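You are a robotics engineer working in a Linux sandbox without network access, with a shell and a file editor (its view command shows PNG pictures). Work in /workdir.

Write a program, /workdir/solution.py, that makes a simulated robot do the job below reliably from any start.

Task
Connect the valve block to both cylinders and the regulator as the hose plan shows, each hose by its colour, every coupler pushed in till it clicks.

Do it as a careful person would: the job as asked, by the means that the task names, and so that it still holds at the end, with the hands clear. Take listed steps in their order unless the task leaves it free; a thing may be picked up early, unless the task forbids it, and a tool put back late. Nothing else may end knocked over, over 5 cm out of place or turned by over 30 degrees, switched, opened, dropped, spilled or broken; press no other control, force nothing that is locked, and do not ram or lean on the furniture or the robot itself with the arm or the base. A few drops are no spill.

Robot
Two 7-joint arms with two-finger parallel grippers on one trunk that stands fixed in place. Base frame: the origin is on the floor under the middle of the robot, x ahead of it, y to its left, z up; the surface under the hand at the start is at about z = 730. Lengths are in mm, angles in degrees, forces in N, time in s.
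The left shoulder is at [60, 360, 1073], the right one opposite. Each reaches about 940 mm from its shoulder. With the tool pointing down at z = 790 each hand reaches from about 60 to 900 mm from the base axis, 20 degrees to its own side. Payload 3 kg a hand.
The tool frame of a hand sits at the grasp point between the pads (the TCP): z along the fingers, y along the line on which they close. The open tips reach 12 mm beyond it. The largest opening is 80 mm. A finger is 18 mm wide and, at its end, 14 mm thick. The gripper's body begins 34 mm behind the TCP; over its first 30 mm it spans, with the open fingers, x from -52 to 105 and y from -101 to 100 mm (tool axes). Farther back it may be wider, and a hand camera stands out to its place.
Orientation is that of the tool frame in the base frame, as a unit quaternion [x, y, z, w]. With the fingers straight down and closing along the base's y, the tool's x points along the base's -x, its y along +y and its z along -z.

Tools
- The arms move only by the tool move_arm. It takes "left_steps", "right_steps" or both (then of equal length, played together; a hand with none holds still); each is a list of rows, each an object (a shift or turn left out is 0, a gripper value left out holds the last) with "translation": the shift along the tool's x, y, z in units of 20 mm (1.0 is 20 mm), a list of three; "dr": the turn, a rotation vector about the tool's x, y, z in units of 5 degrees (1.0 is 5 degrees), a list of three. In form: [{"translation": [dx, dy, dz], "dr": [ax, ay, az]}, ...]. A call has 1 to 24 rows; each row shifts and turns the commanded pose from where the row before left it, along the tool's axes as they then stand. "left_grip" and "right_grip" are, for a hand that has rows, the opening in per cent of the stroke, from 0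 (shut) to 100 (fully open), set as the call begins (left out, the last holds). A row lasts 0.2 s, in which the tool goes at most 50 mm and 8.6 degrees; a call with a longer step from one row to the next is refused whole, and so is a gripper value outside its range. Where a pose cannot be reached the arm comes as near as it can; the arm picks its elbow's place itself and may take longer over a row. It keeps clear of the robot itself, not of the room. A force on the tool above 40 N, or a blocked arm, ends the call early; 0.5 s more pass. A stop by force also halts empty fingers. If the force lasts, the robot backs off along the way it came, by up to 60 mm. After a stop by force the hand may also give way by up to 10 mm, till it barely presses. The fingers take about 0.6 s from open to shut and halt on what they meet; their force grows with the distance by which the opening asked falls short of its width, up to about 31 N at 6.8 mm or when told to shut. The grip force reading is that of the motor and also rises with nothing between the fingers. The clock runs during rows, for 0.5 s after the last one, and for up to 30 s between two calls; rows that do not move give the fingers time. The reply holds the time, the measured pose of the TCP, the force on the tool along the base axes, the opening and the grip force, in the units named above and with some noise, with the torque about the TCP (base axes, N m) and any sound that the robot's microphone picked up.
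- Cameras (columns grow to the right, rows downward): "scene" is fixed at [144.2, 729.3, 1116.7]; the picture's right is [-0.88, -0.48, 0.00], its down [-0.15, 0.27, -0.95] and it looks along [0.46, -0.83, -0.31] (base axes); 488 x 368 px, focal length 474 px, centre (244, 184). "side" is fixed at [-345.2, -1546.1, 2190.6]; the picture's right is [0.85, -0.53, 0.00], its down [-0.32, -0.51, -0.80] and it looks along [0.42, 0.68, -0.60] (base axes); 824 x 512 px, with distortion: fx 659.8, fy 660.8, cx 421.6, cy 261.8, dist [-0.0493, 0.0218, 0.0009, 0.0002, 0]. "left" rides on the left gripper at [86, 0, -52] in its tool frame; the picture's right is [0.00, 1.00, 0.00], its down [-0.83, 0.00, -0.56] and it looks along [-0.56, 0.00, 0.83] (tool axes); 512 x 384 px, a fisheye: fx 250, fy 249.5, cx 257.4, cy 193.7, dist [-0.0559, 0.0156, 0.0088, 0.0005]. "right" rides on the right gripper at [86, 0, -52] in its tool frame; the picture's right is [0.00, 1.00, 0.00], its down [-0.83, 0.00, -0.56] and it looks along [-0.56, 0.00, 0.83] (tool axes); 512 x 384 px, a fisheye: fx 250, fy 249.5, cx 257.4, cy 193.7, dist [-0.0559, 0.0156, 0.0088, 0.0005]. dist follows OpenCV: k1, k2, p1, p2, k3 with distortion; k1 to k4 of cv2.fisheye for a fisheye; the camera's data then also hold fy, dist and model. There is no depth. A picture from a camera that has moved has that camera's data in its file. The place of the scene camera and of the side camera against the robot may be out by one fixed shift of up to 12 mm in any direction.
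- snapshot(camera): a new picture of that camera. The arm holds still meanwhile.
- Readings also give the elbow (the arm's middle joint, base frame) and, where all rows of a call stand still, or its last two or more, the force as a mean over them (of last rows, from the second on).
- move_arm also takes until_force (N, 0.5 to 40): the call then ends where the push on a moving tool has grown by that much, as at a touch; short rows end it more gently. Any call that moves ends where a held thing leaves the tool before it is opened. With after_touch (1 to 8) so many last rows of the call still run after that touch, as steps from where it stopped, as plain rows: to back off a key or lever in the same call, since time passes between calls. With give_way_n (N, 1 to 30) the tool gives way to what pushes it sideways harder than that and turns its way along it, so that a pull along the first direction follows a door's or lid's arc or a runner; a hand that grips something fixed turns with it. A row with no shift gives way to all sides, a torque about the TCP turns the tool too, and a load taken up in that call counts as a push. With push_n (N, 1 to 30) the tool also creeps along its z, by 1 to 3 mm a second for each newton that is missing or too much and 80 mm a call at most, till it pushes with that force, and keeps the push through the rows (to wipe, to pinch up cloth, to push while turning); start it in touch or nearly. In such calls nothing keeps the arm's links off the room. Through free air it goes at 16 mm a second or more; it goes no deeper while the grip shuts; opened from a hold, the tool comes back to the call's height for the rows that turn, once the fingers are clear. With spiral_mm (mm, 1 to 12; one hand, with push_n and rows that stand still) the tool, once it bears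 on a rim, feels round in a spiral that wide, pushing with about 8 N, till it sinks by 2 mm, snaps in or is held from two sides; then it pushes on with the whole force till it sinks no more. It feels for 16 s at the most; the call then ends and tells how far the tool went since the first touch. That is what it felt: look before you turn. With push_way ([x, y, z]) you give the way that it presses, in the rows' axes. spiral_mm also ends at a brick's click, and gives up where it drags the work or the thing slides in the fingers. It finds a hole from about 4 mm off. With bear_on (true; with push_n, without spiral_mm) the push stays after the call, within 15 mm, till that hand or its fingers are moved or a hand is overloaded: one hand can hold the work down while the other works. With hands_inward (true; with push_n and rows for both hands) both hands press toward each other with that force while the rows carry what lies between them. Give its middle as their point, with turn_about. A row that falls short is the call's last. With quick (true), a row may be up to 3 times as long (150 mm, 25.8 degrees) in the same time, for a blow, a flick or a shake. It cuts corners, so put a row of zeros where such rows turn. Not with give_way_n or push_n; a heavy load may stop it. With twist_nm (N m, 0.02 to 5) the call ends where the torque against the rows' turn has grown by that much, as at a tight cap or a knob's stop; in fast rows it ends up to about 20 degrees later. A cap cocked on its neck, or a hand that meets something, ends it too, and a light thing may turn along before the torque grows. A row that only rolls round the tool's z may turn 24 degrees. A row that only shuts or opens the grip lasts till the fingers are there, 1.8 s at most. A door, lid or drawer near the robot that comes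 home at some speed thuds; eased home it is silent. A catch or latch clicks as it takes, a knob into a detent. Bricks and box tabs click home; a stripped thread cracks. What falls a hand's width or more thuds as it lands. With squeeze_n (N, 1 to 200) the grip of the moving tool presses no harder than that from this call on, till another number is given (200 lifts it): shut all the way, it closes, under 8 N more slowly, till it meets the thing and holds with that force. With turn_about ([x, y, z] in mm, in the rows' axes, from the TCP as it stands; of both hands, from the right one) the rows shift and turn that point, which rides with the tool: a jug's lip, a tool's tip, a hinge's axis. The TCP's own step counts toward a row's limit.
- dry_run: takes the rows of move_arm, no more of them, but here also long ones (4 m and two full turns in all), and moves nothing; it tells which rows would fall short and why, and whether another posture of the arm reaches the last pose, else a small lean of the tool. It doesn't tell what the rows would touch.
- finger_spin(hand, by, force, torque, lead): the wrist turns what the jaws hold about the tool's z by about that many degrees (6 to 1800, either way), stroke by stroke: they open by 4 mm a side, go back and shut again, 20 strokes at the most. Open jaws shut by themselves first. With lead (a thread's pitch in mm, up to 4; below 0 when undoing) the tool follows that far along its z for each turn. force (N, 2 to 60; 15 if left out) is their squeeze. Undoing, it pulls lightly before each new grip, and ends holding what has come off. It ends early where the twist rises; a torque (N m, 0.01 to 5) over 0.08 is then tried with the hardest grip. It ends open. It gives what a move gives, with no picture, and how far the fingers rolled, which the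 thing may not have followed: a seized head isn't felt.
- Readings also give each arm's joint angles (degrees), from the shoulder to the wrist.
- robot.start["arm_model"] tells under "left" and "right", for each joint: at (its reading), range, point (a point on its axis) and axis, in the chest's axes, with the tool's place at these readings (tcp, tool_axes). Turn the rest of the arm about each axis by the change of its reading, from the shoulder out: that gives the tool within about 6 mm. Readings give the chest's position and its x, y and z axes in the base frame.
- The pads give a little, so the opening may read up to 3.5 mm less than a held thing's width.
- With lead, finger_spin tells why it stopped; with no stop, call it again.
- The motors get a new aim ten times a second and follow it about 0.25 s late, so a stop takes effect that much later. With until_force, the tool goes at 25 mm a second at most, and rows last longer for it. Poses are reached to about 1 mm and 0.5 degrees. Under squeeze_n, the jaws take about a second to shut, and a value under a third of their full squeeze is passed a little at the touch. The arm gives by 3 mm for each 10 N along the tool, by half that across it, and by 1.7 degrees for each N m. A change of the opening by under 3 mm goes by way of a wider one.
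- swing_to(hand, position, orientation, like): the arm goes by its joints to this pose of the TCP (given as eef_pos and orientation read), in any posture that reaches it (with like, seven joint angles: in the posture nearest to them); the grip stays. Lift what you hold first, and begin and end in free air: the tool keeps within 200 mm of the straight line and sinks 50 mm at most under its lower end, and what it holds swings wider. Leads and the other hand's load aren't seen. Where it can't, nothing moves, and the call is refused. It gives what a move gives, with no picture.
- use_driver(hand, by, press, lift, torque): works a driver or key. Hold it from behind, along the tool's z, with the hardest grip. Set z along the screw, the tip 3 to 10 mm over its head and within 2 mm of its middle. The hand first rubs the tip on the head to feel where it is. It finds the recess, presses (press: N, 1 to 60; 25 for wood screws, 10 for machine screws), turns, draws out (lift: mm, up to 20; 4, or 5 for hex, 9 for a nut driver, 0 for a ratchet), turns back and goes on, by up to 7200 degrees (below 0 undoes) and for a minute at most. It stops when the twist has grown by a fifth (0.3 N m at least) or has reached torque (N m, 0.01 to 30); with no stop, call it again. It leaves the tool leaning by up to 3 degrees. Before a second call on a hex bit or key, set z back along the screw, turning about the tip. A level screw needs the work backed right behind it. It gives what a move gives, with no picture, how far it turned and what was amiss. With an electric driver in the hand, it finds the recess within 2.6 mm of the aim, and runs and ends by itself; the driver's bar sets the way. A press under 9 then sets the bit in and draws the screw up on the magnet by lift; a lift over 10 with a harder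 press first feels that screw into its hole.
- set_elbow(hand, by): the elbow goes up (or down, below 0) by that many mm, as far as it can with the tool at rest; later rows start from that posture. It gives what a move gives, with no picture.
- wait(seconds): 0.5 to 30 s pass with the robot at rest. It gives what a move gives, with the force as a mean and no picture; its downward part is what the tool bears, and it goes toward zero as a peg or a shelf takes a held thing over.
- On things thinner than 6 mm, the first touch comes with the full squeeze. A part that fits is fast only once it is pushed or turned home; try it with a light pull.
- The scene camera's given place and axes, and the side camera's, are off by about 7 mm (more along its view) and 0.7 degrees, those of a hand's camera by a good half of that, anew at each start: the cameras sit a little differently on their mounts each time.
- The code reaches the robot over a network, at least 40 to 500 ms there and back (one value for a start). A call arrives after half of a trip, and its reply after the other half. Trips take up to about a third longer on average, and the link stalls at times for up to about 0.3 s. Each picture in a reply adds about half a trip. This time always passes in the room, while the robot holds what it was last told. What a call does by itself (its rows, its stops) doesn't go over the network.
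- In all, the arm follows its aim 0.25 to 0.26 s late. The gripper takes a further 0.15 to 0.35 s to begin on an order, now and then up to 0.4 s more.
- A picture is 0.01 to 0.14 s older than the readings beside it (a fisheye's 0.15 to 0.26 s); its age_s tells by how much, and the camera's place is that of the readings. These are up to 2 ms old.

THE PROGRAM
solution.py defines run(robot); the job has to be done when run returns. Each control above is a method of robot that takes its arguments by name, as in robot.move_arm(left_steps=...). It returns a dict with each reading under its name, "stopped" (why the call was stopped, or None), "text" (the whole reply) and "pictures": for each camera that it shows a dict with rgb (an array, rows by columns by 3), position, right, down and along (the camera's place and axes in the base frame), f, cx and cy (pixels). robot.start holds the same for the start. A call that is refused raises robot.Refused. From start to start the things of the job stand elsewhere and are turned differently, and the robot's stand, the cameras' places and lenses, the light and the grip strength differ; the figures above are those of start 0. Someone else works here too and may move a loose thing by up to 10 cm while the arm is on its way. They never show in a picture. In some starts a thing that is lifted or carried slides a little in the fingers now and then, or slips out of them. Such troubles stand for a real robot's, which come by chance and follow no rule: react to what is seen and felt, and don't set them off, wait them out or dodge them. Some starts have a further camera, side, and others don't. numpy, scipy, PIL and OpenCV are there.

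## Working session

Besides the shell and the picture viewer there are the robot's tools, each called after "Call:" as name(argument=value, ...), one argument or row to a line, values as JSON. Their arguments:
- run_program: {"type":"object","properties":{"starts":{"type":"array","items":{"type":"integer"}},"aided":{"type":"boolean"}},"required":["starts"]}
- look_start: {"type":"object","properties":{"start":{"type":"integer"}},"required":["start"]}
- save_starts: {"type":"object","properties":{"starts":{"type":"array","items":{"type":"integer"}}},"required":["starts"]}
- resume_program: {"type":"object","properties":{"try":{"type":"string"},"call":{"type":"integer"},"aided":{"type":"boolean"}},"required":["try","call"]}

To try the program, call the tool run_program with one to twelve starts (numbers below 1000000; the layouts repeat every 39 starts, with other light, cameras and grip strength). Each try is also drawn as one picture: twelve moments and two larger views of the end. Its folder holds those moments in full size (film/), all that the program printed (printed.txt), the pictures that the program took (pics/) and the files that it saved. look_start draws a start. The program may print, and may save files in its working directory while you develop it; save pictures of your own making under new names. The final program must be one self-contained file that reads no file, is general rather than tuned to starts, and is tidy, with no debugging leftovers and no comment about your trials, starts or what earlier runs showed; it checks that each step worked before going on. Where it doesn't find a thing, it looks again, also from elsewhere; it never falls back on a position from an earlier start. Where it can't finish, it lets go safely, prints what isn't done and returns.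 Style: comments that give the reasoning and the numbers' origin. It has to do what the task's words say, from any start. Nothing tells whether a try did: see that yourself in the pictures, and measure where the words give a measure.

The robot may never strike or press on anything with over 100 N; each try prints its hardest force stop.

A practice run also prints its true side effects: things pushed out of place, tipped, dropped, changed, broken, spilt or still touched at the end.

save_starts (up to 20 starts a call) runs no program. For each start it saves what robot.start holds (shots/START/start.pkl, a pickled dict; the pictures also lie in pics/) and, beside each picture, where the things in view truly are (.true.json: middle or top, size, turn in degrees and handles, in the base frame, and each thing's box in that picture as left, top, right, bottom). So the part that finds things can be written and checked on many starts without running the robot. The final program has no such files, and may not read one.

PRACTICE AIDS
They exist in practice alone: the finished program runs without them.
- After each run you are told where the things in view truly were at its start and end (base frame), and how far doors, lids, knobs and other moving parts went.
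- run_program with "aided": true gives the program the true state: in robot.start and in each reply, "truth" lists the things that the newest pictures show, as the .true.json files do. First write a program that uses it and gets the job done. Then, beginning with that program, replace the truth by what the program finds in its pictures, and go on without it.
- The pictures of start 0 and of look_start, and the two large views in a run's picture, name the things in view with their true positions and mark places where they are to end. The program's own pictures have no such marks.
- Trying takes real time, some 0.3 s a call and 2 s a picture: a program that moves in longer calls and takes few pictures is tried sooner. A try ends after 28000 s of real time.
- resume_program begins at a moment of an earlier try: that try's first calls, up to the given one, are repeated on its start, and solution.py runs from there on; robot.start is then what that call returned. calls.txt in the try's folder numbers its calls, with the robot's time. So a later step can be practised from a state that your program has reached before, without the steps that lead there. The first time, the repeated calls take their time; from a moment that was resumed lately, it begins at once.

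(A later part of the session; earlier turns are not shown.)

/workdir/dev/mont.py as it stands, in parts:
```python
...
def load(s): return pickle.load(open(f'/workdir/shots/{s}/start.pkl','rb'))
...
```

View /workdir/view/a.png

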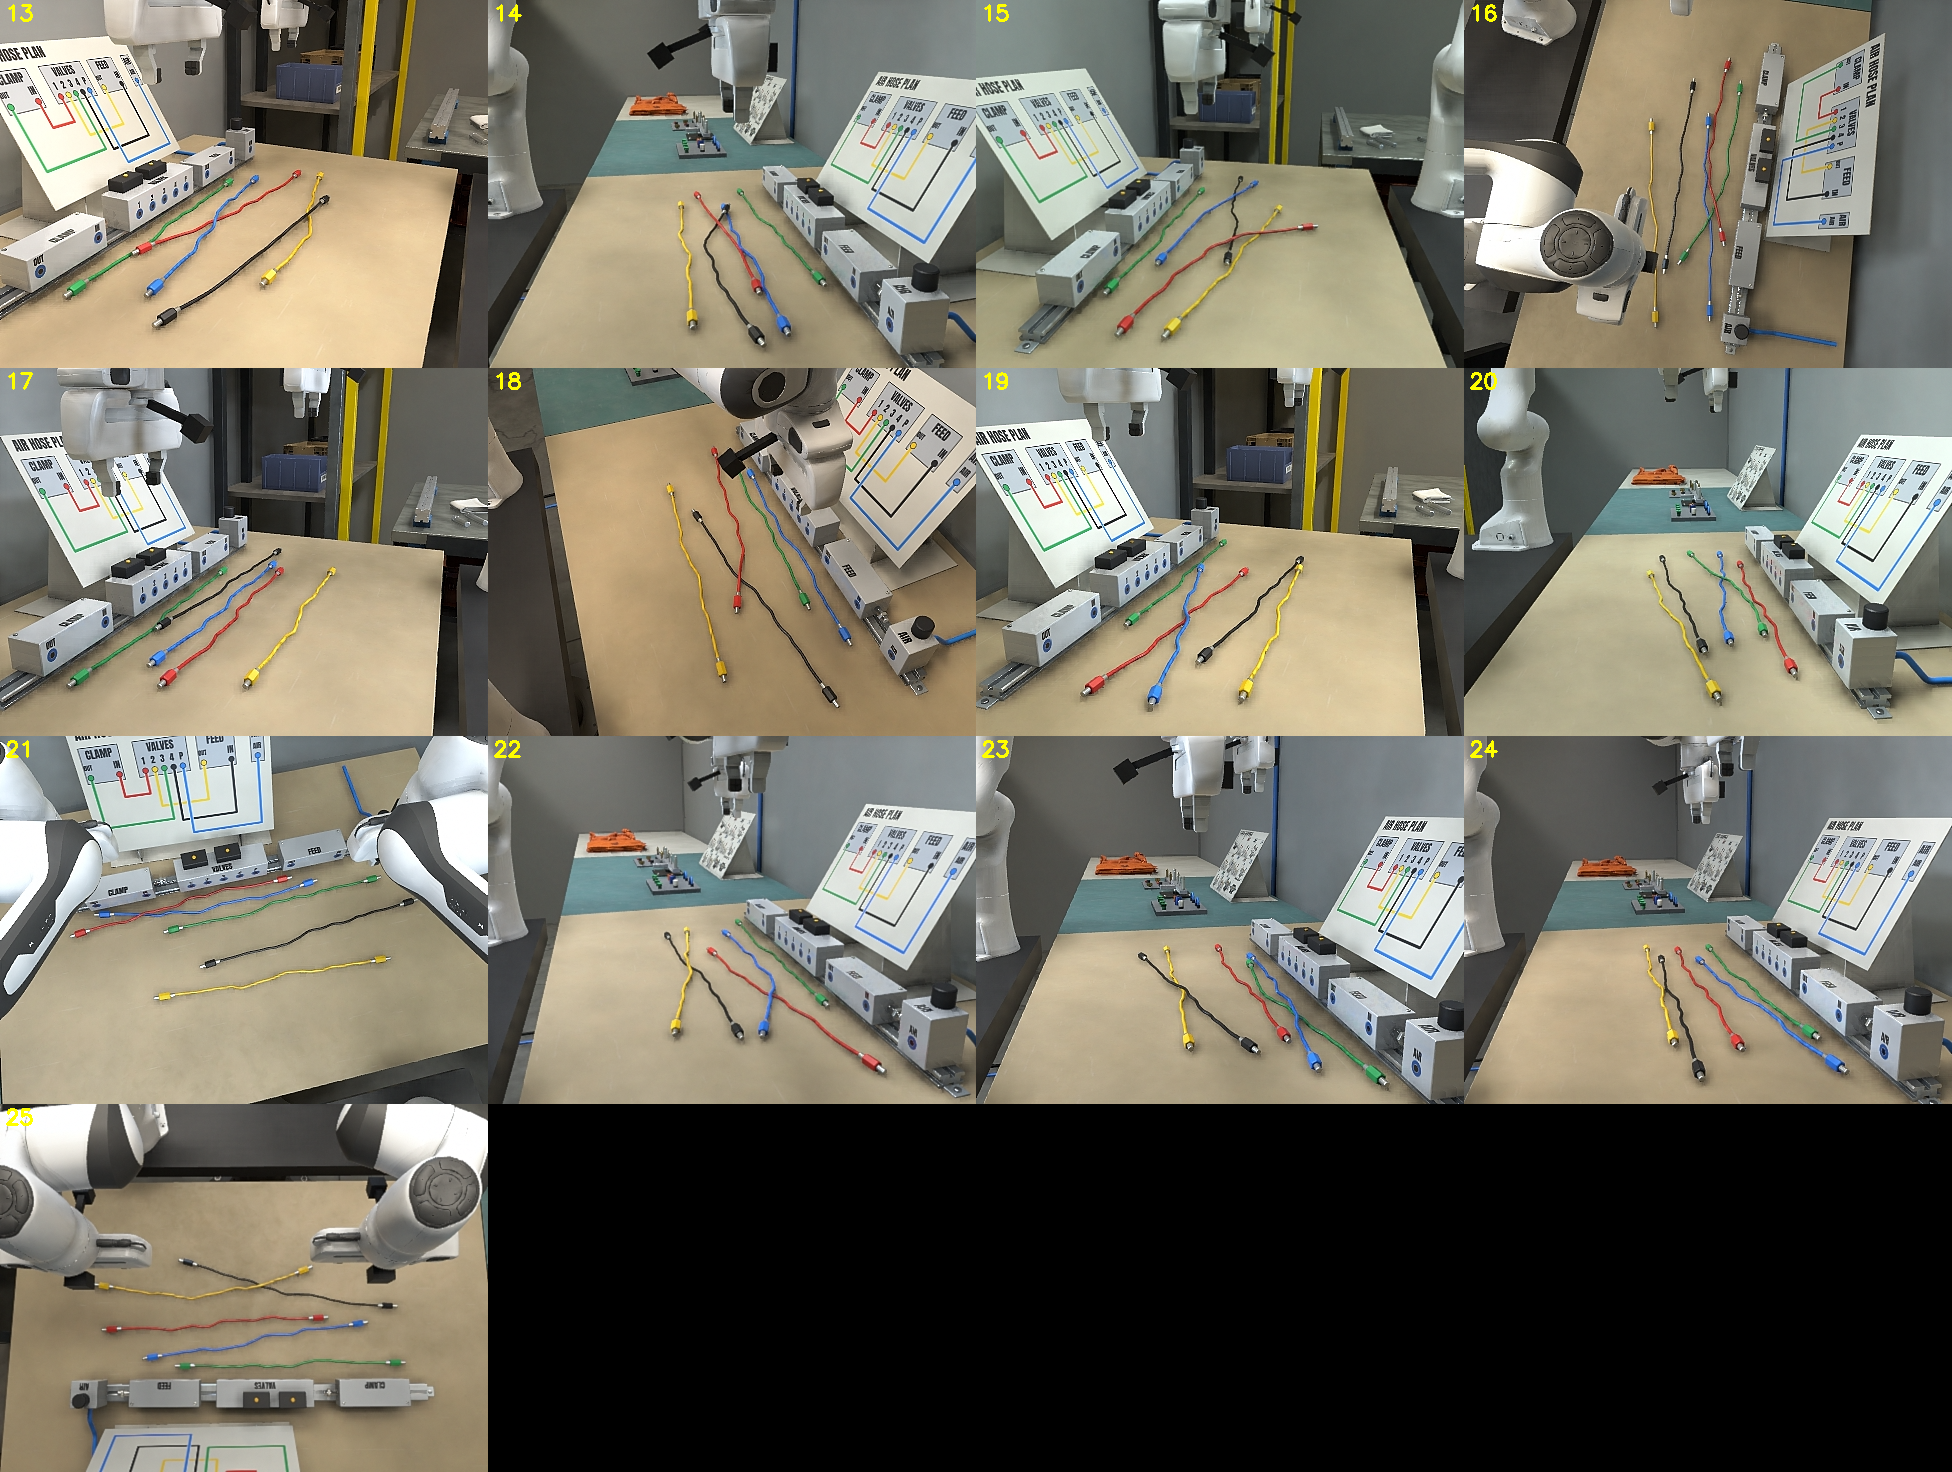

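View /workdir/view/b.png

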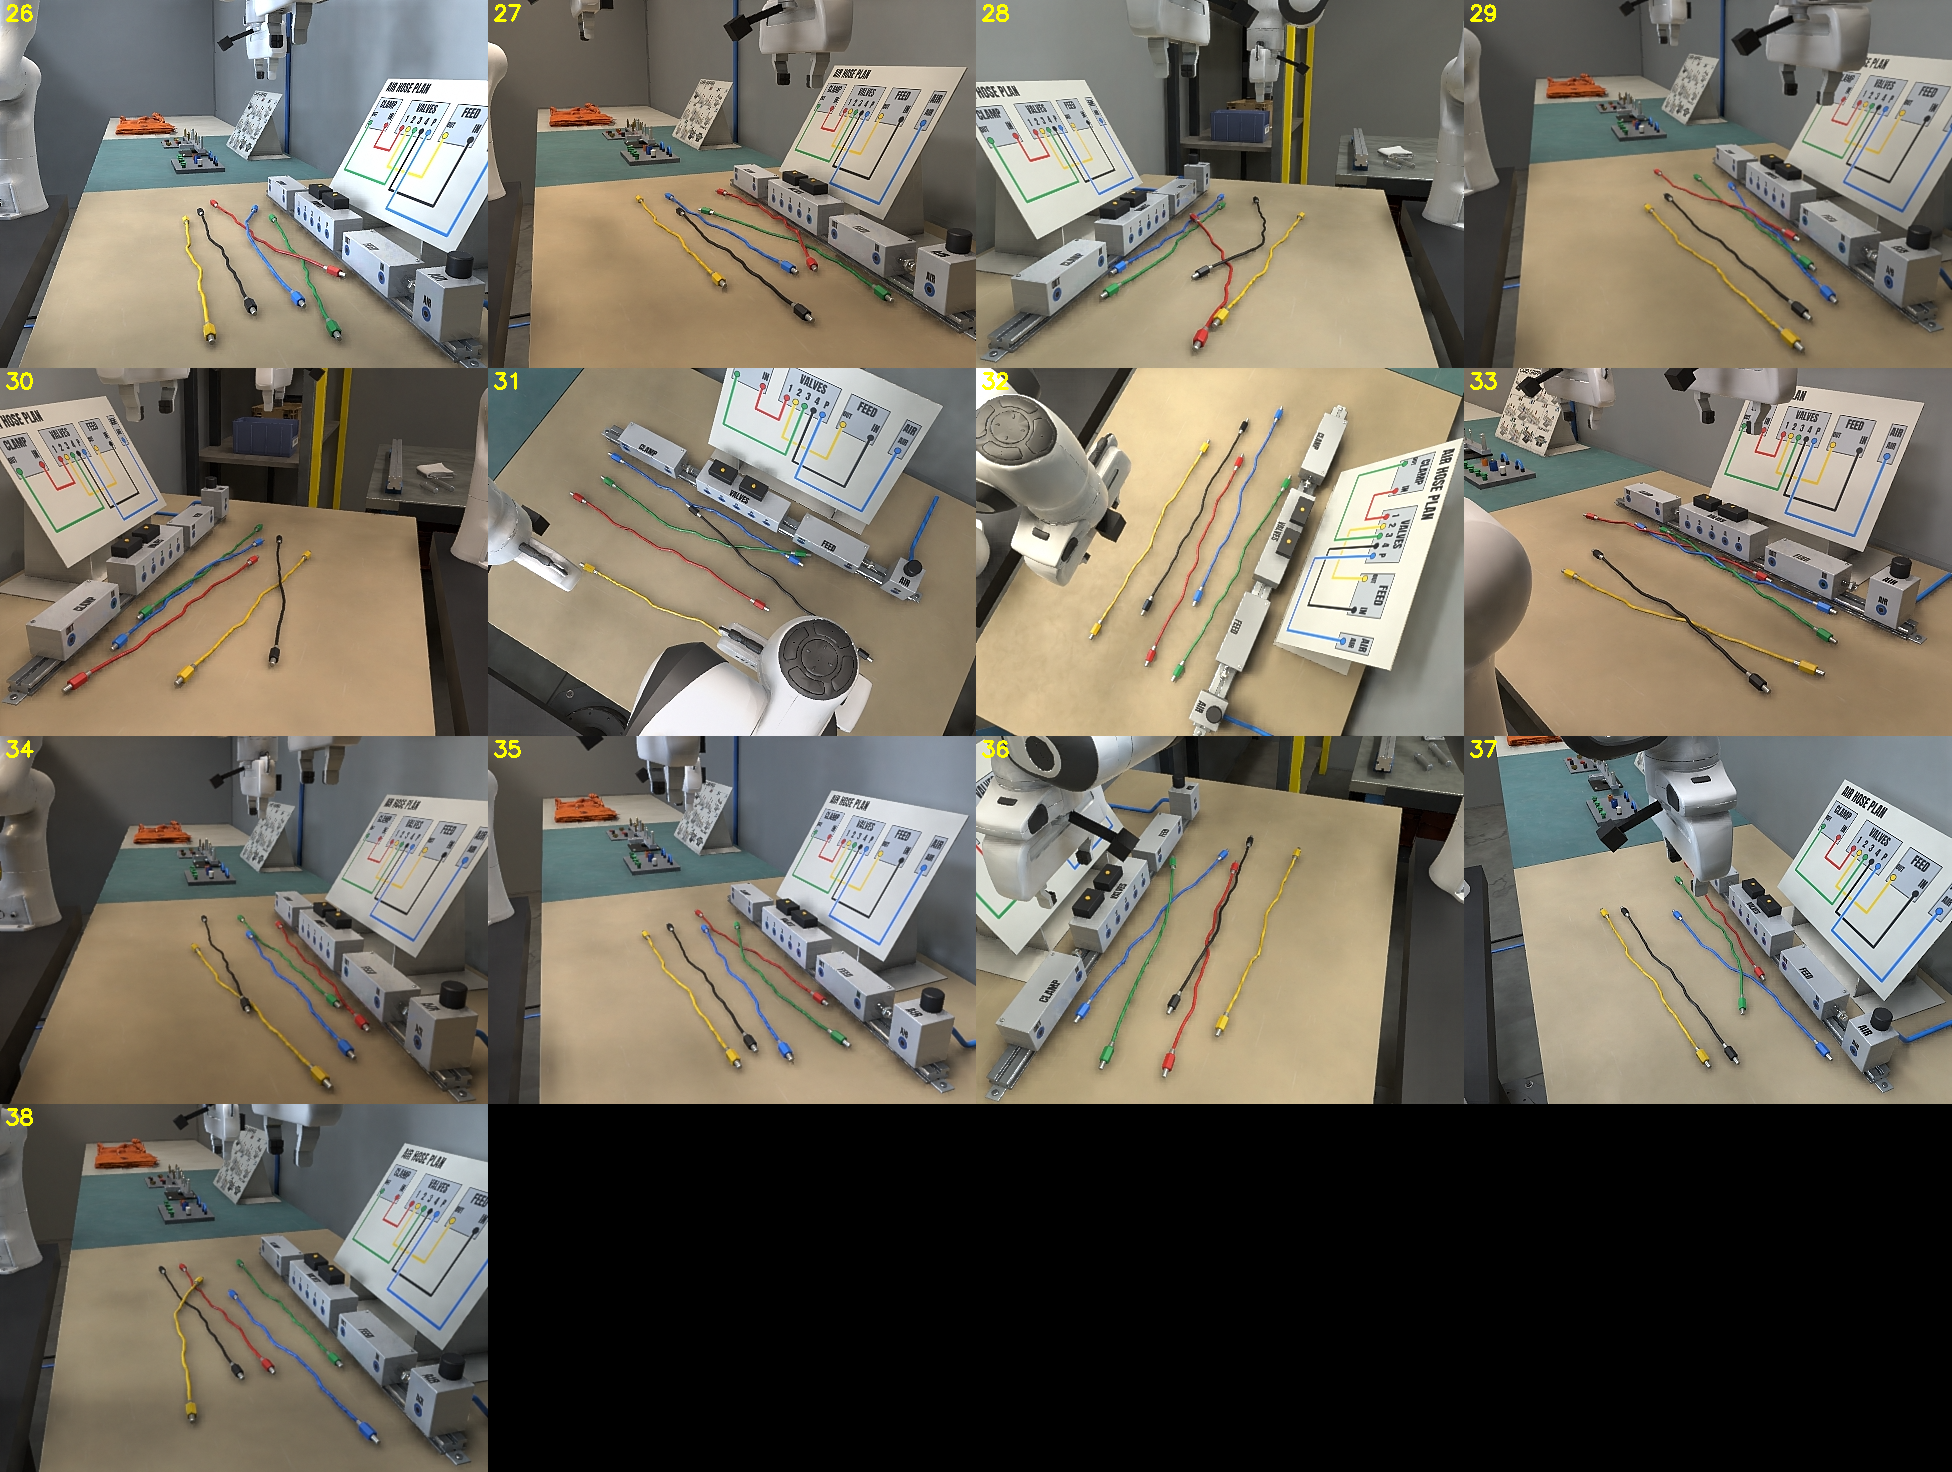

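```bash
cd /workdir; cat > dev/base.py <<'E'
import numpy as np, cv2, pickle, json
from scipy.spatial.transform import Rotation as Rot

def pose_of(reply, hand):
    return np.array(reply[hand+'_eef_pos'],float), Rot.from_quat(reply[hand+'_orientation']).as_matrix()

DOWN=np.diag([-1.,1.,-1.])
def tool_R(yaw=0,lean=0,roll=0):
    # yaw about base z; lean>0 tips the fingers forward
    return Rot.from_euler('ZYX',[yaw,-lean,roll],degrees=True).as_matrix()@DOWN

class Cam:
    def __init__(s,p):
        s.p=np.array(p['position'],float)
        R=np.array([p['right'],p['down'],p['along']],float).T
        u,_,vt=np.linalg.svd(R); s.R=u@vt
        s.fx=p['f']; s.fy=p.get('fy',p['f']); s.cx=p['cx']; s.cy=p['cy']
        s.k=np.array(p.get('dist',[0,0,0,0,0]),float); s.model=p.get('model','radial')
    def project(s,X):
        q=(np.asarray(X,float)-s.p)@s.R
        if s.model=='fisheye':
            r=np.hypot(q[...,0],q[...,1])+1e-12; t=np.arctan2(r,q[...,2]); t2=t*t
            d=t*(1+t2*(s.k[0]+t2*(s.k[1]+t2*(s.k[2]+t2*s.k[3]))))/r
            return np.stack([s.cx+s.fx*d*q[...,0],s.cy+s.fy*d*q[...,1]],-1)
        x=q[...,0]/q[...,2]; y=q[...,1]/q[...,2]; r2=x*x+y*y
        g=1+r2*(s.k[0]+r2*(s.k[1]+r2*s.k[4]))
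        return np.stack([s.cx+s.fx*(x*g+2*s.k[2]*x*y+s.k[3]*(r2+2*x*x)),s.cy+s.fy*(y*g+s.k[2]*(r2+2*y*y)+2*s.k[3]*x*y)],-1)
    def ray(s,uv):
        uv=np.asarray(uv,float); x=(uv[...,0]-s.cx)/s.fx; y=(uv[...,1]-s.cy)/s.fy
        if s.model=='fisheye':
            d=np.hypot(x,y)+1e-12; t=d.copy()
            for _ in range(12):
                t2=t*t; t=d/(1+t2*(s.k[0]+t2*(s.k[1]+t2*(s.k[2]+t2*s.k[3]))))
            v=np.stack([x/d*np.sin(t),y/d*np.sin(t),np.cos(t)],-1)
        else:
            v=np.stack([x,y,np.ones_like(x)],-1); v/=np.linalg.norm(v,axis=-1,keepdims=True)
        return v@s.R.T

class Arms:
    def __init__(s,robot):
        s.r=robot; s.last=robot.start
        s.cmd={h:pose_of(robot.start,h) for h in('left','right')}
    def rows(s,h,p,R,step=40,turn=7):
        p0,R0=s.cmd[h]; rv=Rot.from_matrix(R0.T@R).as_rotvec()
        n=max(1,int(np.ceil(max(np.linalg.norm(p-p0)/step,np.degrees(np.linalg.norm(rv))/turn))))
        out=[]
        for i in range(n):
            Ri=R0@Rot.from_rotvec(rv*i/n).as_matrix()
            out.append({'translation':(Ri.T@(p-p0)/n/20).tolist(),'dr':(np.degrees(rv)/n/5).tolist()})
        return out
    def go(s,h,p,R=None,grip=None,step=40,turn=7,hold=0,**kw):
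        p=np.array(p,float); R=s.cmd[h][1] if R is None else R
        rows=s.rows(h,p,R,step,turn)+[{'translation':[0,0,0]}]*hold
        for i in range(0,len(rows),24):
            a={h+'_steps':rows[i:i+24]}
            if grip is not None: a[h+'_grip']=grip
            s.last=s.r.move_arm(**a,**kw)
            if s.last['stopped']: break
        s.cmd[h]=(p,R) if not s.last['stopped'] else pose_of(s.last,h)
        return s.last
E
cat > dev/e1.py <<'E'
import time
def run(robot):
    A=Arms(robot); log=[]
    def snap(c):
        t=time.time(); r=robot.snapshot(camera=c); log.append(r); print('snap',time.time()-t,list(r['pictures']),r['time_s']); return r
    t=time.time()
    r=A.go('left',[560,330,1050],tool_R(0)); print(r['text'],list(r.keys()),list(r['pictures']),time.time()-t)
    for p,y,l in [([600,-60,950],0,0),([640,-30,850],0,0),([660,-30,800],0,0),([660,-30,810],30,0),([660,-30,810],-30,0),([660,-30,830],0,15),([600,-30,950],0,30),([620,-280,850],0,0),([550,-234,820],-85,0),([550,-234,770],-85,0)]:
        t=time.time()
        r=A.go('right',p,tool_R(y,l)); print(p,y,l,r['right_eef_pos'],r['right_orientation'],r['right_joint angles'],r['stopped'],r['time_s'],list(r['pictures']),time.time()-t)
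        r=snap('right')
    print(r['text'])
    print(robot.dry_run(right_steps=[{'translation':[0,30,0],'dr':[0,0,10]}]))
    pickle.dump(log,open('log.pkl','wb'))
E
cat dev/base.py dev/e1.py > solution.py
python3 - <<'E'
import sys; sys.path.insert(0,'/workdir/dev')
from base import *
for s in range(0,39,3):
    d=pickle.load(open(f'/workdir/shots/{s}/start.pkl','rb'))
    for h in ('left','right'):
        p,R=pose_of(d,h); c=Cam(d['pictures'][h]); print(s,h,np.round((c.p-p)@R,1),np.round(Rot.from_matrix(R.T@c.R).as_euler('zxy',degrees=True),2),c.fx,c.cx,c.cy,c.k,d['pictures'][h]['rgb'].shape, np.round(Rot.from_matrix(R@DOWN).as_euler('ZYX',degrees=True),1))
E
```

```text
0 left [ 87.5  -0.5 -52.1] [ 8.999e+01  1.000e-02 -3.422e+01] 250.0 257.4 193.7 [-0.0559  0.0156  0.0088  0.0005] (384, 512, 3) [0. 0. 0.]
0 right [ 85.7   0.7 -51.6] [ 9.00e+01  2.00e-02 -3.42e+01] 250.0 257.4 193.7 [-0.0559  0.0156  0.0088  0.0005] (384, 512, 3) [0. 0. 0.]
3 left [ 85.8  -1.2 -52.1] [ 9.001e+01  3.000e-02 -3.420e+01] 250.0 257.4 193.7 [-0.0559  0.0156  0.0088  0.0005] (384, 512, 3) [0. 0. 0.]
3 right [ 87.    0.4 -51.7] [ 9.001e+01  3.000e-02 -3.419e+01] 250.0 257.4 193.7 [-0.0559  0.0156  0.0088  0.0005] (384, 512, 3) [0. 0. 0.]
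6 left [ 86.   -1.5 -52.3] [ 9.001e+01  2.000e-02 -3.415e+01] 250.0 257.4 193.7 [-0.0559  0.0156  0.0088  0.0005] (384, 512, 3) [0. 0. 0.]
6 right [ 86.6   0.8 -51.6] [ 9.000e+01  1.000e-02 -3.416e+01] 250.0 257.4 193.7 [-0.0559  0.0156  0.0088  0.0005] (384, 512, 3) [0. 0. 0.]
9 left [ 87.3  -0.3 -52. ] [ 9.007e+01  6.000e-02 -3.422e+01] 250.0 257.4 193.7 [-0.0559  0.0156  0.0088  0.0005] (384, 512, 3) [0. 0. 0.]
9 right [ 85.7   0.3 -51.4] [ 9.008e+01  7.000e-02 -3.420e+01] 250.0 257.4 193.7 [-0.0559  0.0156  0.0088  0.0005] (384, 512, 3) [0. 0. 0.]
12 left [ 86.2  -1.3 -52.3] [ 9.004e+01  3.000e-02 -3.423e+01] 250.0 257.4 193.7 [-0.0559  0.0156  0.0088  0.0005] (384, 512, 3) [0. 0. 0.]
12 right [ 86.6   0.6 -51.5] [ 9.006e+01  4.000e-02 -3.423e+01] 250.0 257.4 193.7 [-0.0559  0.0156  0.0088  0.0005] (384, 512, 3) [0. 0. 0.]
15 left [ 85.9   1.1 -52.1] [ 8.999e+01 -3.000e-02 -3.418e+01] 250.0 257.4 193.7 [-0.0559  0.0156  0.0088  0.0005] (384, 512, 3) [0. 0. 0.]
15 right [ 86.9  -0.6 -51.6] [ 9.000e+01 -3.000e-02 -3.419e+01] 250.0 257.4 193.7 [-0.0559  0.0156  0.0088  0.0005] (384, 512, 3) [0. 0. 0.]
18 left [ 87.5  -0.2 -52.3] [ 9.005e+01 -3.000e-02 -3.418e+01] 250.0 257.4 193.7 [-0.0559  0.0156  0.0088  0.0005] (384, 512, 3) [0. 0. 0.]
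18 right [ 85.6   0.2 -51.5] [ 90.06  -0.   -34.2 ] 250.0 257.4 193.7 [-0.0559  0.0156  0.0088  0.0005] (384, 512, 3) [0. 0. 0.]
21 left [ 87.7  -1.1 -52.2] [ 8.999e+01  5.000e-02 -3.418e+01] 250.0 257.4 193.7 [-0.0559  0.0156  0.0088  0.0005] (384, 512, 3) [0. 0. 0.]
21 right [ 85.7   0.7 -51.3] [ 8.999e+01  5.000e-02 -3.420e+01] 250.0 257.4 193.7 [-0.0559  0.0156  0.0088  0.0005] (384, 512, 3) [0. 0. 0.]
24 left [ 85.9   1.4 -52.1] [ 9.010e+01  1.000e-02 -3.421e+01] 250.0 257.4 193.7 [-0.0559  0.0156  0.0088  0.0005] (384, 512, 3) [0. 0. 0.]
24 right [ 86.8  -0.6 -51.4] [ 9.009e+01  1.000e-02 -3.423e+01] 250.0 257.4 193.7 [-0.0559  0.0156  0.0088  0.0005] (384, 512, 3) [0. 0. 0.]
27 left [ 87.4   0.5 -51.9] [ 9.007e+01  2.000e-02 -3.423e+01] 250.0 257.4 193.7 [-0.0559  0.0156  0.0088  0.0005] (384, 512, 3) [0. 0. 0.]
27 right [ 85.7  -0.1 -51.6] [ 9.007e+01  6.000e-02 -3.425e+01] 250.0 257.4 193.7 [-0.0559  0.0156  0.0088  0.0005] (384, 512, 3) [0. 0. 0.]
30 left [ 87.4  -0.3 -52. ] [ 8.997e+01 -3.000e-02 -3.422e+01] 250.0 257.4 193.7 [-0.0559  0.0156  0.0088  0.0005] (384, 512, 3) [0. 0. 0.]
30 right [ 85.4   0.1 -51.4] [ 89.97  -0.   -34.24] 250.0 257.4 193.7 [-0.0559  0.0156  0.0088  0.0005] (384, 512, 3) [0. 0. 0.]
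33 left [ 86.1  -0.8 -52. ] [ 8.996e+01  3.000e-02 -3.420e+01] 250.0 257.4 193.7 [-0.0559  0.0156  0.0088  0.0005] (384, 512, 3) [0. 0. 0.]
33 right [ 86.8   0.5 -51.5] [ 8.997e+01  3.000e-02 -3.417e+01] 250.0 257.4 193.7 [-0.0559  0.0156  0.0088  0.0005] (384, 512, 3) [0. 0. 0.]
36 left [ 87.1  -0.4 -52.4] [ 8.995e+01  5.000e-02 -3.411e+01] 250.0 257.4 193.7 [-0.0559  0.0156  0.0088  0.0005] (384, 512, 3) [0. 0. 0.]
36 right [ 86.1   0.5 -51.8] [ 8.994e+01  4.000e-02 -3.410e+01] 250.0 257.4 193.7 [-0.0559  0.0156  0.0088  0.0005] (384, 512, 3) [0. 0. 0.]
```

Call:
run_program(
  starts=[0],
  aided=true,
)

```text
start 0: the program crashed; ended at 4 s after 3 calls; force stops 0; side effects: none; picture: runs/003_start0/film.png
truly, at the start (base frame, mm): red air hose middle [526.0, 22.0, 734.0]; red coupler middle [502.0, 278.0, 737.0], turned 5.0 degrees; red coupler middle [550.0, -234.0, 737.0], turned -175.0 degrees; yellow air hose middle [449.0, 23.0, 734.0]; yellow coupler middle [460.0, 280.0, 737.0], turned -2.0 degrees; yellow coupler middle [438.0, -235.0, 737.0], turned 178.0 degrees; green air hose middle [668.0, -117.0, 734.0]; green coupler middle [688.0, 140.0, 737.0], turned -4.0 degrees; green coupler middle [650.0, -374.0, 737.0], turned 178.0 degrees; black air hose middle [501.0, -86.0, 734.0]; black coupler middle [514.0, 171.0, 738.0], turned -5.0 degrees; black coupler middle [491.0, -343.0, 737.0], turned 177.0 degrees; blue air hose middle [631.0, 51.0, 735.0]; blue coupler middle [588.0, 304.0, 737.0], turned 9.0 degrees; blue coupler middle [697.0, -198.0, 738.0], turned -160.0 degrees; hose plan middle [904.0, -59.0, 898.0], turned -93.0 degrees
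truly, at the end (base frame, mm): red air hose middle [526.0, 22.0, 734.0]; red coupler middle [502.0, 278.0, 737.0], turned 5.0 degrees; red coupler middle [550.0, -234.0, 737.0], turned -175.0 degrees; yellow air hose middle [449.0, 23.0, 734.0]; yellow coupler middle [460.0, 280.0, 737.0], turned -2.0 degrees; yellow coupler middle [438.0, -235.0, 737.0], turned 178.0 degrees; green air hose middle [668.0, -117.0, 734.0]; green coupler middle [688.0, 140.0, 737.0], turned -4.0 degrees; green coupler middle [650.0, -374.0, 737.0], turned 178.0 degrees; black air hose middle [501.0, -86.0, 734.0]; black coupler middle [514.0, 171.0, 738.0], turned -5.0 degrees; black coupler middle [491.0, -343.0, 737.0], turned 177.0 degrees; blue air hose middle [631.0, 51.0, 735.0]; blue coupler middle [588.0, 304.0, 737.0], turned 9.0 degrees; blue coupler middle [697.0, -198.0, 738.0], turned -160.0 degrees; hose plan middle [904.0, -59.0, 898.0], turned -93.0 degrees
time_s: 1.5
left_eef_pos: [557.8, 329.2, 1047.6]
left_orientation: [0.001, 1.0, -0.001, 0.001]
left_force: [0.4, -0.5, -1.6]
left_ft_torque: [0.02, 0.04, 0.01]
left_gripper_width: 79.9
left_finger_force: 0.0
left_joint angles: [4.4, -6.9, -0.8, 130.2, 0.0, 56.6, 3.4]
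left_elbow: [105.3, 354.7, 1396.0]
right_eef_pos: [498.1, -263.7, 1111.1]
right_orientation: [0.0, 1.0, 0.0, 0.0]
right_force: [1.1, 0.6, 0.1]
right_ft_torque: [-0.01, 0.0, 0.03]
right_gripper_width: 80.0
right_finger_force: 0.0
right_joint angles: [5.9, -19.0, 6.0, 132.8, 2.1, 66.1, 10.7]
right_elbow: [34.7, -353.0, 1399.7]
left joints allow a turn about the tool's z of: [210.0, -110.0]
chest position: [0.3, -0.2, 1073.1]
chest axes: [[1.0, 0.0001, -0.0002], [-0.0001, 1.0, 0.0001], [0.0002, -0.0001, 1.0]] ['stopped', 'text', 'time_s', 'left_eef_pos', 'left_orientation', 'left_force', 'left_ft_torque', 'left_gripper_width', 'left_finger_force', 'left_joint angles', 'left_elbow', 'right_eef_pos', 'right_orientation', 'right_force', 'right_ft_torque', 'right_gripper_width', 'right_finger_force', 'right_joint angles', 'right_elbow', "left joints allow a turn about the tool's z of", 'chest position', 'chest axes', 'truth', 'pictures'] [] 1.010643720626831
[600, -60, 950] 0 0 [597.4, -62.8, 949.7] [0.001, 1.0, -0.001, -0.001] [15.3, 19.8, 14.6, 111.4, -6.5, 49.8, 33.3] None 3.7 [] 1.5446574687957764
Traceback (most recent call last):
  File "solution.py", line 71, in run
    r=snap('right')
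  File "solution.py", line 65, in snap
    t=time.time(); r=robot.snapshot(camera=c); log.append(r); print('snap',time.time()-t,list(r['pictures']),r['time_s']); return r
                                                                                                             ~^^^^^^^^^^
KeyError: 'time_s'
```

```bash
cd /workdir; cat > dev/e1.py <<'E'
import time
def run(robot):
    A=Arms(robot); log=[]
    def snap(c):
        t=time.time(); r=robot.snapshot(camera=c); print('snap',time.time()-t,list(r),r['text']); return r
    t=time.time()
    r=A.go('left',[560,330,1050],tool_R(0))
    for p,y,l in [([600,-60,950],0,0),([640,-30,850],0,0),([660,-30,800],0,0),([660,-30,810],30,0),([660,-30,810],-30,0),([660,-30,830],0,15),([600,-30,950],0,30),([620,-280,850],0,0),([550,-234,820],-85,0),([550,-234,770],-85,0)]:
        t=time.time()
        r=A.go('right',p,tool_R(y,l)); print(p,y,l,r['right_eef_pos'],r['right_orientation'],r['right_joint angles'],r['stopped'],r['time_s'],list(r['pictures']),time.time()-t)
        r=robot.wait(seconds=0.5); print('   ',r['right_eef_pos'],r['right_orientation'],r['time_s'])
        r=robot.wait(seconds=1); print('   ',r['right_eef_pos'],r['right_orientation'],r['time_s'])
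        s=snap('right'); log.append((r,s))
        pp,R=pose_of(r,'right'); c=Cam(s['pictures']['right']); print('    cam',np.round((c.p-pp)@R,1))
    print(r['text'])
    print(robot.dry_run(right_steps=[{'translation':[0,30,0],'dr':[0,0,10]}]))
    pickle.dump(log,open('log.pkl','wb'))
E
cat dev/base.py dev/e1.py > solution.py
```

```text
(no output)
```

Call:
run_program(
  starts=[0],
)

```text
start 0: the program ran to its end; ended at 57 s after 42 calls; force stops 0; side effects: none; picture: runs/004_start0/film.png
truly, at the start (base frame, mm): red air hose middle [526.0, 22.0, 734.0]; red coupler middle [502.0, 278.0, 737.0], turned 5.0 degrees; red coupler middle [550.0, -234.0, 737.0], turned -175.0 degrees; yellow air hose middle [449.0, 23.0, 734.0]; yellow coupler middle [460.0, 280.0, 737.0], turned -2.0 degrees; yellow coupler middle [438.0, -235.0, 737.0], turned 178.0 degrees; green air hose middle [668.0, -117.0, 734.0]; green coupler middle [688.0, 140.0, 737.0], turned -4.0 degrees; green coupler middle [650.0, -374.0, 737.0], turned 178.0 degrees; black air hose middle [501.0, -86.0, 734.0]; black coupler middle [514.0, 171.0, 738.0], turned -5.0 degrees; black coupler middle [491.0, -343.0, 737.0], turned 177.0 degrees; blue air hose middle [631.0, 51.0, 735.0]; blue coupler middle [588.0, 304.0, 737.0], turned 9.0 degrees; blue coupler middle [697.0, -198.0, 738.0], turned -160.0 degrees; hose plan middle [904.0, -59.0, 898.0], turned -93.0 degrees
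truly, at the end (base frame, mm): red air hose middle [526.0, 22.0, 734.0]; red coupler middle [502.0, 278.0, 737.0], turned 5.0 degrees; red coupler middle [550.0, -234.0, 737.0], turned -175.0 degrees; yellow air hose middle [449.0, 23.0, 734.0]; yellow coupler middle [460.0, 280.0, 737.0], turned -2.0 degrees; yellow coupler middle [438.0, -235.0, 737.0], turned 178.0 degrees; green air hose middle [668.0, -117.0, 734.0]; green coupler middle [688.0, 140.0, 737.0], turned -4.0 degrees; green coupler middle [650.0, -374.0, 737.0], turned 178.0 degrees; black air hose middle [501.0, -86.0, 734.0]; black coupler middle [514.0, 171.0, 738.0], turned -5.0 degrees; black coupler middle [491.0, -343.0, 737.0], turned 177.0 degrees; blue air hose middle [631.0, 51.0, 735.0]; blue coupler middle [588.0, 304.0, 737.0], turned 9.0 degrees; blue coupler middle [697.0, -198.0, 738.0], turned -160.0 degrees; hose plan middle [904.0, -59.0, 898.0], turned -93.0 degrees
08862305
    [597.8, -29.6, 949.6] [0.002, 0.966, 0.0, 0.259] 36.2
    [597.8, -29.6, 949.6] [0.002, 0.966, 0.0, 0.259] 38.0
snap 1.7155518531799316 ['stopped', 'text', 'taken', 'pictures'] taken
    cam [ 85.9   0.7 -51.1]
[620, -280, 850] 0 0 [620.0, -279.2, 849.6] [0.0, 1.0, 0.002, 0.002] [5.9, 22.7, 2.2, 124.1, -1.2, 33.0, 9.0] None 41.2 [] 2.407564878463745
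    [620.1, -279.3, 849.6] [0.0, 1.0, 0.002, 0.002] 42.5
    [620.1, -279.3, 849.6] [0.0, 1.0, 0.002, 0.002] 44.2
snap 1.5867979526519775 ['stopped', 'text', 'taken', 'pictures'] taken
    cam [ 85.8   0.7 -51.4]
[550, -234, 820] -85 0 [549.7, -233.6, 821.1] [0.674, 0.738, 0.002, -0.001] [26.8, 20.0, -11.3, 135.9, 9.8, 24.7, 92.1] None 48.7 [] 2.3829214572906494
    [549.7, -233.4, 821.2] [0.674, 0.738, 0.002, -0.001] 50.0
    [549.7, -233.4, 821.2] [0.674, 0.738, 0.002, -0.001] 51.7
snap 1.6452913284301758 ['stopped', 'text', 'taken', 'pictures'] taken
    cam [ 86.7   0.8 -51.6]
[550, -234, 770] -85 0 [550.1, -233.8, 770.0] [0.674, 0.738, 0.002, -0.001] [23.4, 27.8, -7.4, 134.0, 11.5, 18.6, 90.7] None 53.2 [] 0.8435275554656982
    [550.0, -234.1, 769.9] [0.674, 0.738, 0.002, -0.001] 54.5
    [550.0, -234.1, 769.9] [0.674, 0.738, 0.002, -0.001] 56.2
snap 1.680131435394287 ['stopped', 'text', 'taken', 'pictures'] taken
    cam [ 86.7   0.9 -51.5]
time_s: 56.2
left_eef_pos: [558.6, 328.8, 1047.8]
left_orientation: [0.0, 1.0, 0.0, 0.0]
left_force: [0.4, -0.4, 0.3]
left_mean force: [-0.12, 0.11, 0.14]
left_ft_torque: [0.04, 0.01, -0.02]
left_gripper_width: 79.9
left_finger_force: 0.1
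left_joint angles: [4.4, -6.7, -0.8, 129.9, -0.1, 56.8, 3.7]
left_elbow: [106.3, 354.7, 1395.0]
right_eef_pos: [550.0, -234.1, 769.9]
right_orientation: [0.674, 0.738, 0.002, -0.001]
right_force: [-0.2, -0.4, 0.2]
right_mean force: [0.13, -0.01, -0.08]
right_ft_torque: [0.0, 0.02, -0.01]
right_gripper_width: 80.0
right_finger_force: 0.0
right_joint angles: [23.5, 27.8, -7.4, 134.1, 11.7, 18.6, 90.6]
right_elbow: [266.9, -284.2, 1313.6]
chest position: [0.1, -0.1, 1073.1]
chest axes: [[1.0, 0.0, 0.0], [0.0, 1.0, 0.0], [0.0, 0.0, 1.0]]
{'stopped': None, 'text': 'right hand would fall short: row 1 (row 1: joint 7 at its end (1 is at the shoulder); short by 304.0 mm and 25.0 degrees; no clear posture reaches the last pose from here)', 'right hand would fall short': 'row 1 (row 1: joint 7 at its end (1 is at the shoulder); short by 304.0 mm and 25.0 degrees; no clear posture reaches the last pose from here)', 'pictures': {}}
```

```bash
cd /workdir; ls runs/004_start0 runs/004_start0/pics | head -50; grep -v snap runs/004_start0/printed.txt | head -42 | cut -c1-170; python3 - <<'E'
import pickle,numpy as np
from PIL import Image
log=pickle.load(open('/workdir/runs/004_start0/log.pkl','rb'))
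ims=[s['pictures']['right']['rgb'] for r,s in log]
M=np.vstack([np.hstack(ims[0:3]),np.hstack(ims[3:6]),np.hstack(ims[6:9])])
Image.fromarray(M).save('/workdir/view/a.png')
Image.fromarray(ims[9]).resize((1024,768),Image.BICUBIC).save('/workdir/view/b.png')
E
```

```text
runs/004_start0:
calls.txt
film
film.png
log.pkl
pics
printed.txt
solution.py

runs/004_start0/pics:
000_left.json
000_left.png
000_right.json
000_right.png
000_scene.json
000_scene.png
000_side.json
000_side.png
006_right.json
006_right.png
011_right.json
011_right.png
015_right.json
015_right.png
020_right.json
020_right.png
025_right.json
025_right.png
030_right.json
030_right.png
035_right.json
035_right.png
040_right.json
040_right.png
045_right.json
045_right.png
050_right.json
050_right.png
[600, -60, 950] 0 0 [597.4, -62.6, 950.4] [0.0, 1.0, -0.001, -0.001] [15.3, 19.8, 14.6, 111.3, -6.5, 49.9, 33.3] None 4.4 [] 1.4720656871795654
    [597.6, -62.7, 950.0] [0.0, 1.0, 0.0, 0.0] 5.6
    [597.6, -62.7, 950.0] [0.0, 1.0, 0.0, 0.0] 7.4
    cam [ 85.7   0.8 -51.4]
[640, -30, 850] 0 0 [639.3, -32.3, 852.7] [0.0, 1.0, -0.001, -0.001] [18.6, 36.7, 12.1, 100.0, -10.4, 44.4, 35.8] None 9.2 [] 1.2742011547088623
    [639.5, -32.8, 852.8] [0.0, 1.0, 0.0, 0.0] 10.5
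    [639.5, -32.8, 852.7] [0.0, 1.0, 0.0, 0.0] 12.2
    cam [ 85.6   0.7 -51.6]
[660, -30, 800] 0 0 [662.4, -31.3, 802.7] [0.0, 1.0, 0.0, -0.001] [19.2, 45.3, 10.7, 93.2, -11.2, 42.6, 35.2] None 13.8 [] 0.9068801403045654
    [662.2, -31.5, 802.4] [0.0, 1.0, 0.0, 0.0] 15.0
    [662.2, -31.5, 802.3] [0.0, 1.0, 0.0, 0.0] 16.8
    cam [ 85.8   0.5 -51.5]
[660, -30, 810] 30 0 [660.6, -30.4, 809.2] [-0.261, 0.965, -0.001, 0.001] [14.7, 45.1, 16.2, 93.7, -16.9, 43.6, 8.5] None 18.9 [] 1.1198108196258545
    [661.1, -30.2, 809.5] [-0.259, 0.966, -0.002, 0.001] 20.1
    [661.1, -30.2, 809.5] [-0.259, 0.966, -0.002, 0.001] 21.9
    cam [ 85.7   0.1 -51.7]
[660, -30, 810] -30 0 [659.4, -31.2, 809.9] [0.259, 0.966, 0.001, 0.0] [24.6, 43.4, 4.7, 94.6, -4.7, 42.1, 61.5] None 24.8 [] 1.5748419761657715
    [659.1, -30.5, 810.7] [0.259, 0.966, 0.001, 0.0] 26.0
    [659.1, -30.5, 810.7] [0.259, 0.966, 0.001, 0.0] 27.8
    cam [ 86.    0.6 -51.8]
[660, -30, 830] 0 15 [659.4, -30.4, 829.6] [-0.002, 0.992, 0.001, 0.129] [26.6, 37.9, 2.4, 105.4, -20.1, 25.0, 45.5] None 29.9 [] 1.1726999282836914
    [659.3, -30.4, 829.8] [0.0, 0.992, 0.001, 0.129] 31.2
    [659.3, -30.4, 829.8] [0.0, 0.992, 0.001, 0.128] 32.9
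    cam [ 85.6   0.5 -51.5]
[600, -30, 950] 0 30 [597.5, -29.7, 949.3] [0.002, 0.966, 0.0, 0.259] [43.6, 16.4, -13.0, 124.0, -40.6, 18.2, 68.7] None 34.9 [] 1.3185529708862305
    [597.8, -29.6, 949.6] [0.002, 0.966, 0.0, 0.259] 36.2
    [597.8, -29.6, 949.6] [0.002, 0.966, 0.0, 0.259] 38.0
    cam [ 85.9   0.7 -51.1]
[620, -280, 850] 0 0 [620.0, -279.2, 849.6] [0.0, 1.0, 0.002, 0.002] [5.9, 22.7, 2.2, 124.1, -1.2, 33.0, 9.0] None 41.2 [] 2.407564878463745
    [620.1, -279.3, 849.6] [0.0, 1.0, 0.002, 0.002] 42.5
    [620.1, -279.3, 849.6] [0.0, 1.0, 0.002, 0.002] 44.2
    cam [ 85.8   0.7 -51.4]
[550, -234, 820] -85 0 [549.7, -233.6, 821.1] [0.674, 0.738, 0.002, -0.001] [26.8, 20.0, -11.3, 135.9, 9.8, 24.7, 92.1] None 48.7 [] 2.3829214572906494
    [549.7, -233.4, 821.2] [0.674, 0.738, 0.002, -0.001] 50.0
    [549.7, -233.4, 821.2] [0.674, 0.738, 0.002, -0.001] 51.7
    cam [ 86.7   0.8 -51.6]
[550, -234, 770] -85 0 [550.1, -233.8, 770.0] [0.674, 0.738, 0.002, -0.001] [23.4, 27.8, -7.4, 134.0, 11.5, 18.6, 90.7] None 53.2 [] 0.8435275554656982
    [550.0, -234.1, 769.9] [0.674, 0.738, 0.002, -0.001] 54.5
    [550.0, -234.1, 769.9] [0.674, 0.738, 0.002, -0.001] 56.2
    cam [ 86.7   0.9 -51.5]
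time_s: 56.2
left_eef_pos: [558.6, 328.8, 1047.8]
```

View /workdir/view/a.png

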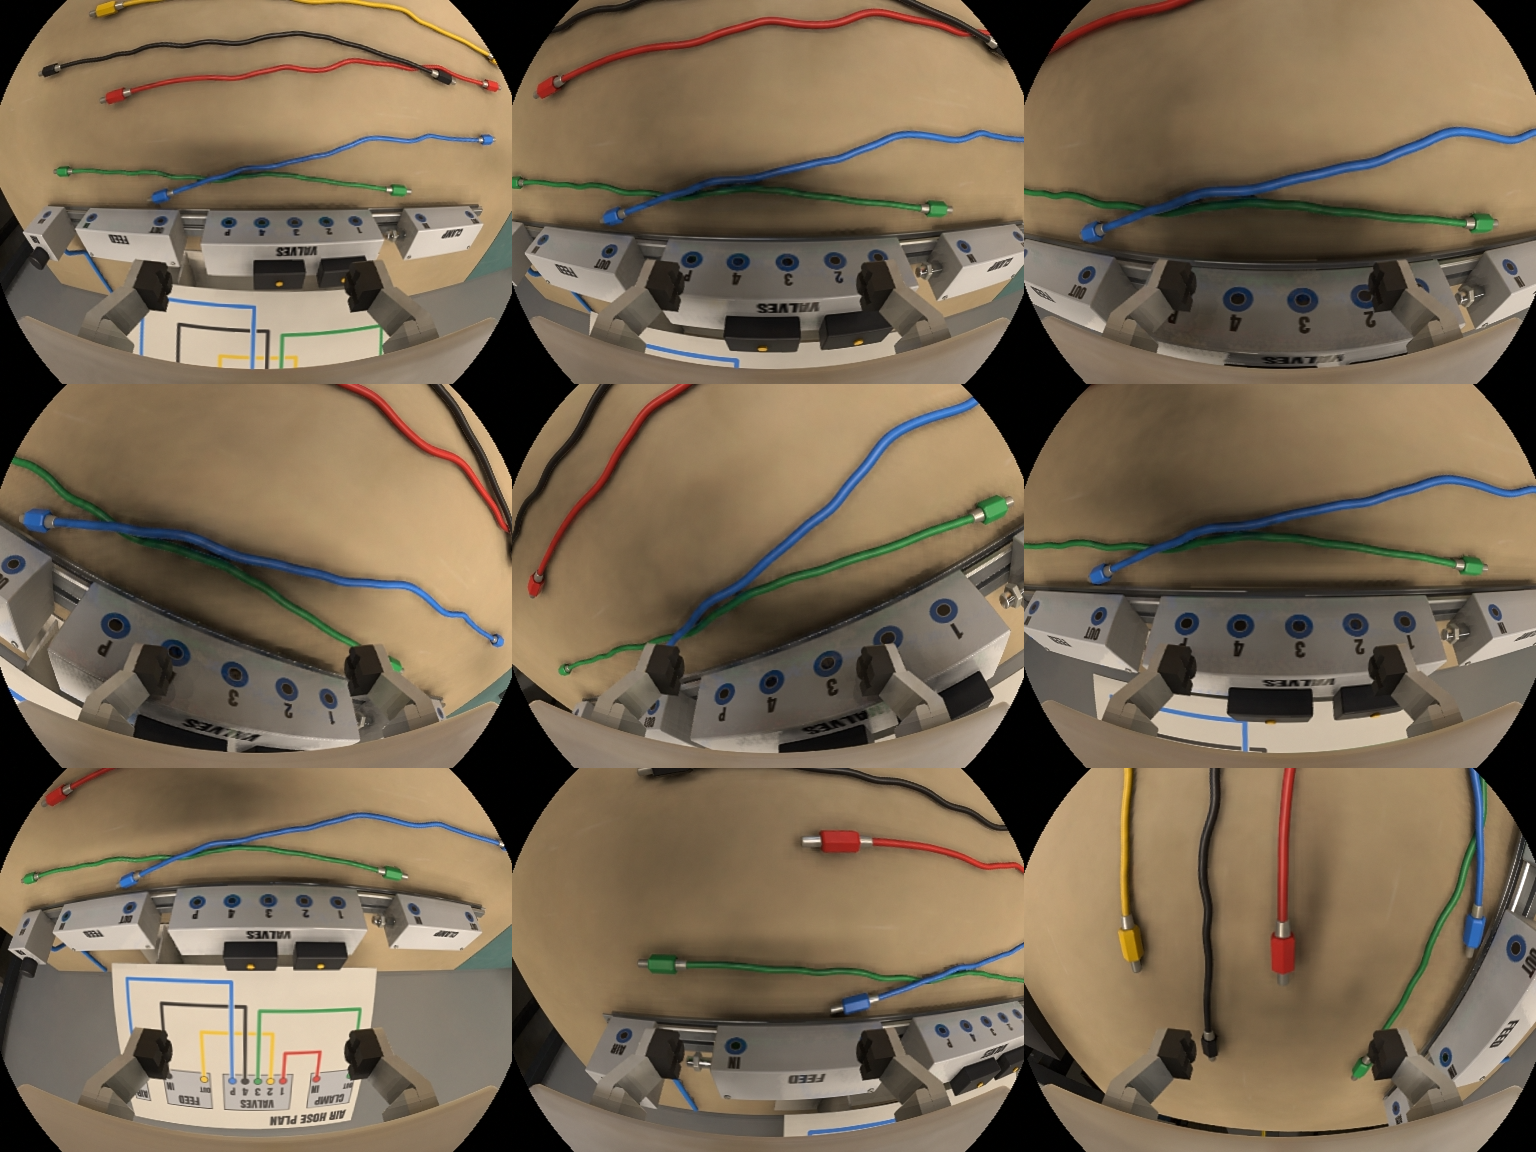

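View /workdir/view/b.png

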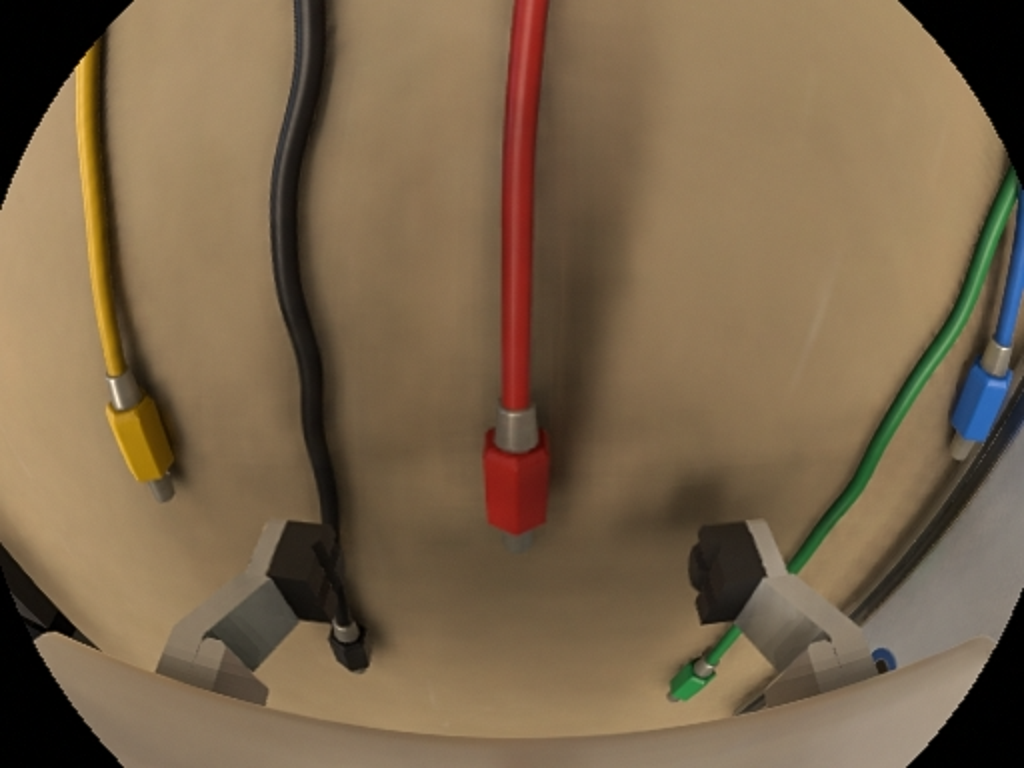

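```bash
cd /workdir; python3 - <<'E'
import pickle,numpy as np,cv2
from PIL import Image
log=pickle.load(open('/workdir/runs/004_start0/log.pkl','rb'))
ims=[s['pictures']['right']['rgb'] for r,s in log]
def crop(i,x,y,w=60,k=6,g=0.6):
    c=ims[i][y-w//2:y+w//2,x-w//2:x+w//2].astype(float)/255
    return cv2.resize((c**g*255).astype(np.uint8),(420,420),interpolation=cv2.INTER_CUBIC)
M=np.vstack([np.hstack([crop(2,278,298),crop(3,115,241),crop(4,432,226)]),np.hstack([crop(9,258,240,100),crop(7,328,74,100),crop(9,365,285,80)])])
Image.fromarray(M).save('/workdir/view/a.png')
E
```

```text
(no output)
```

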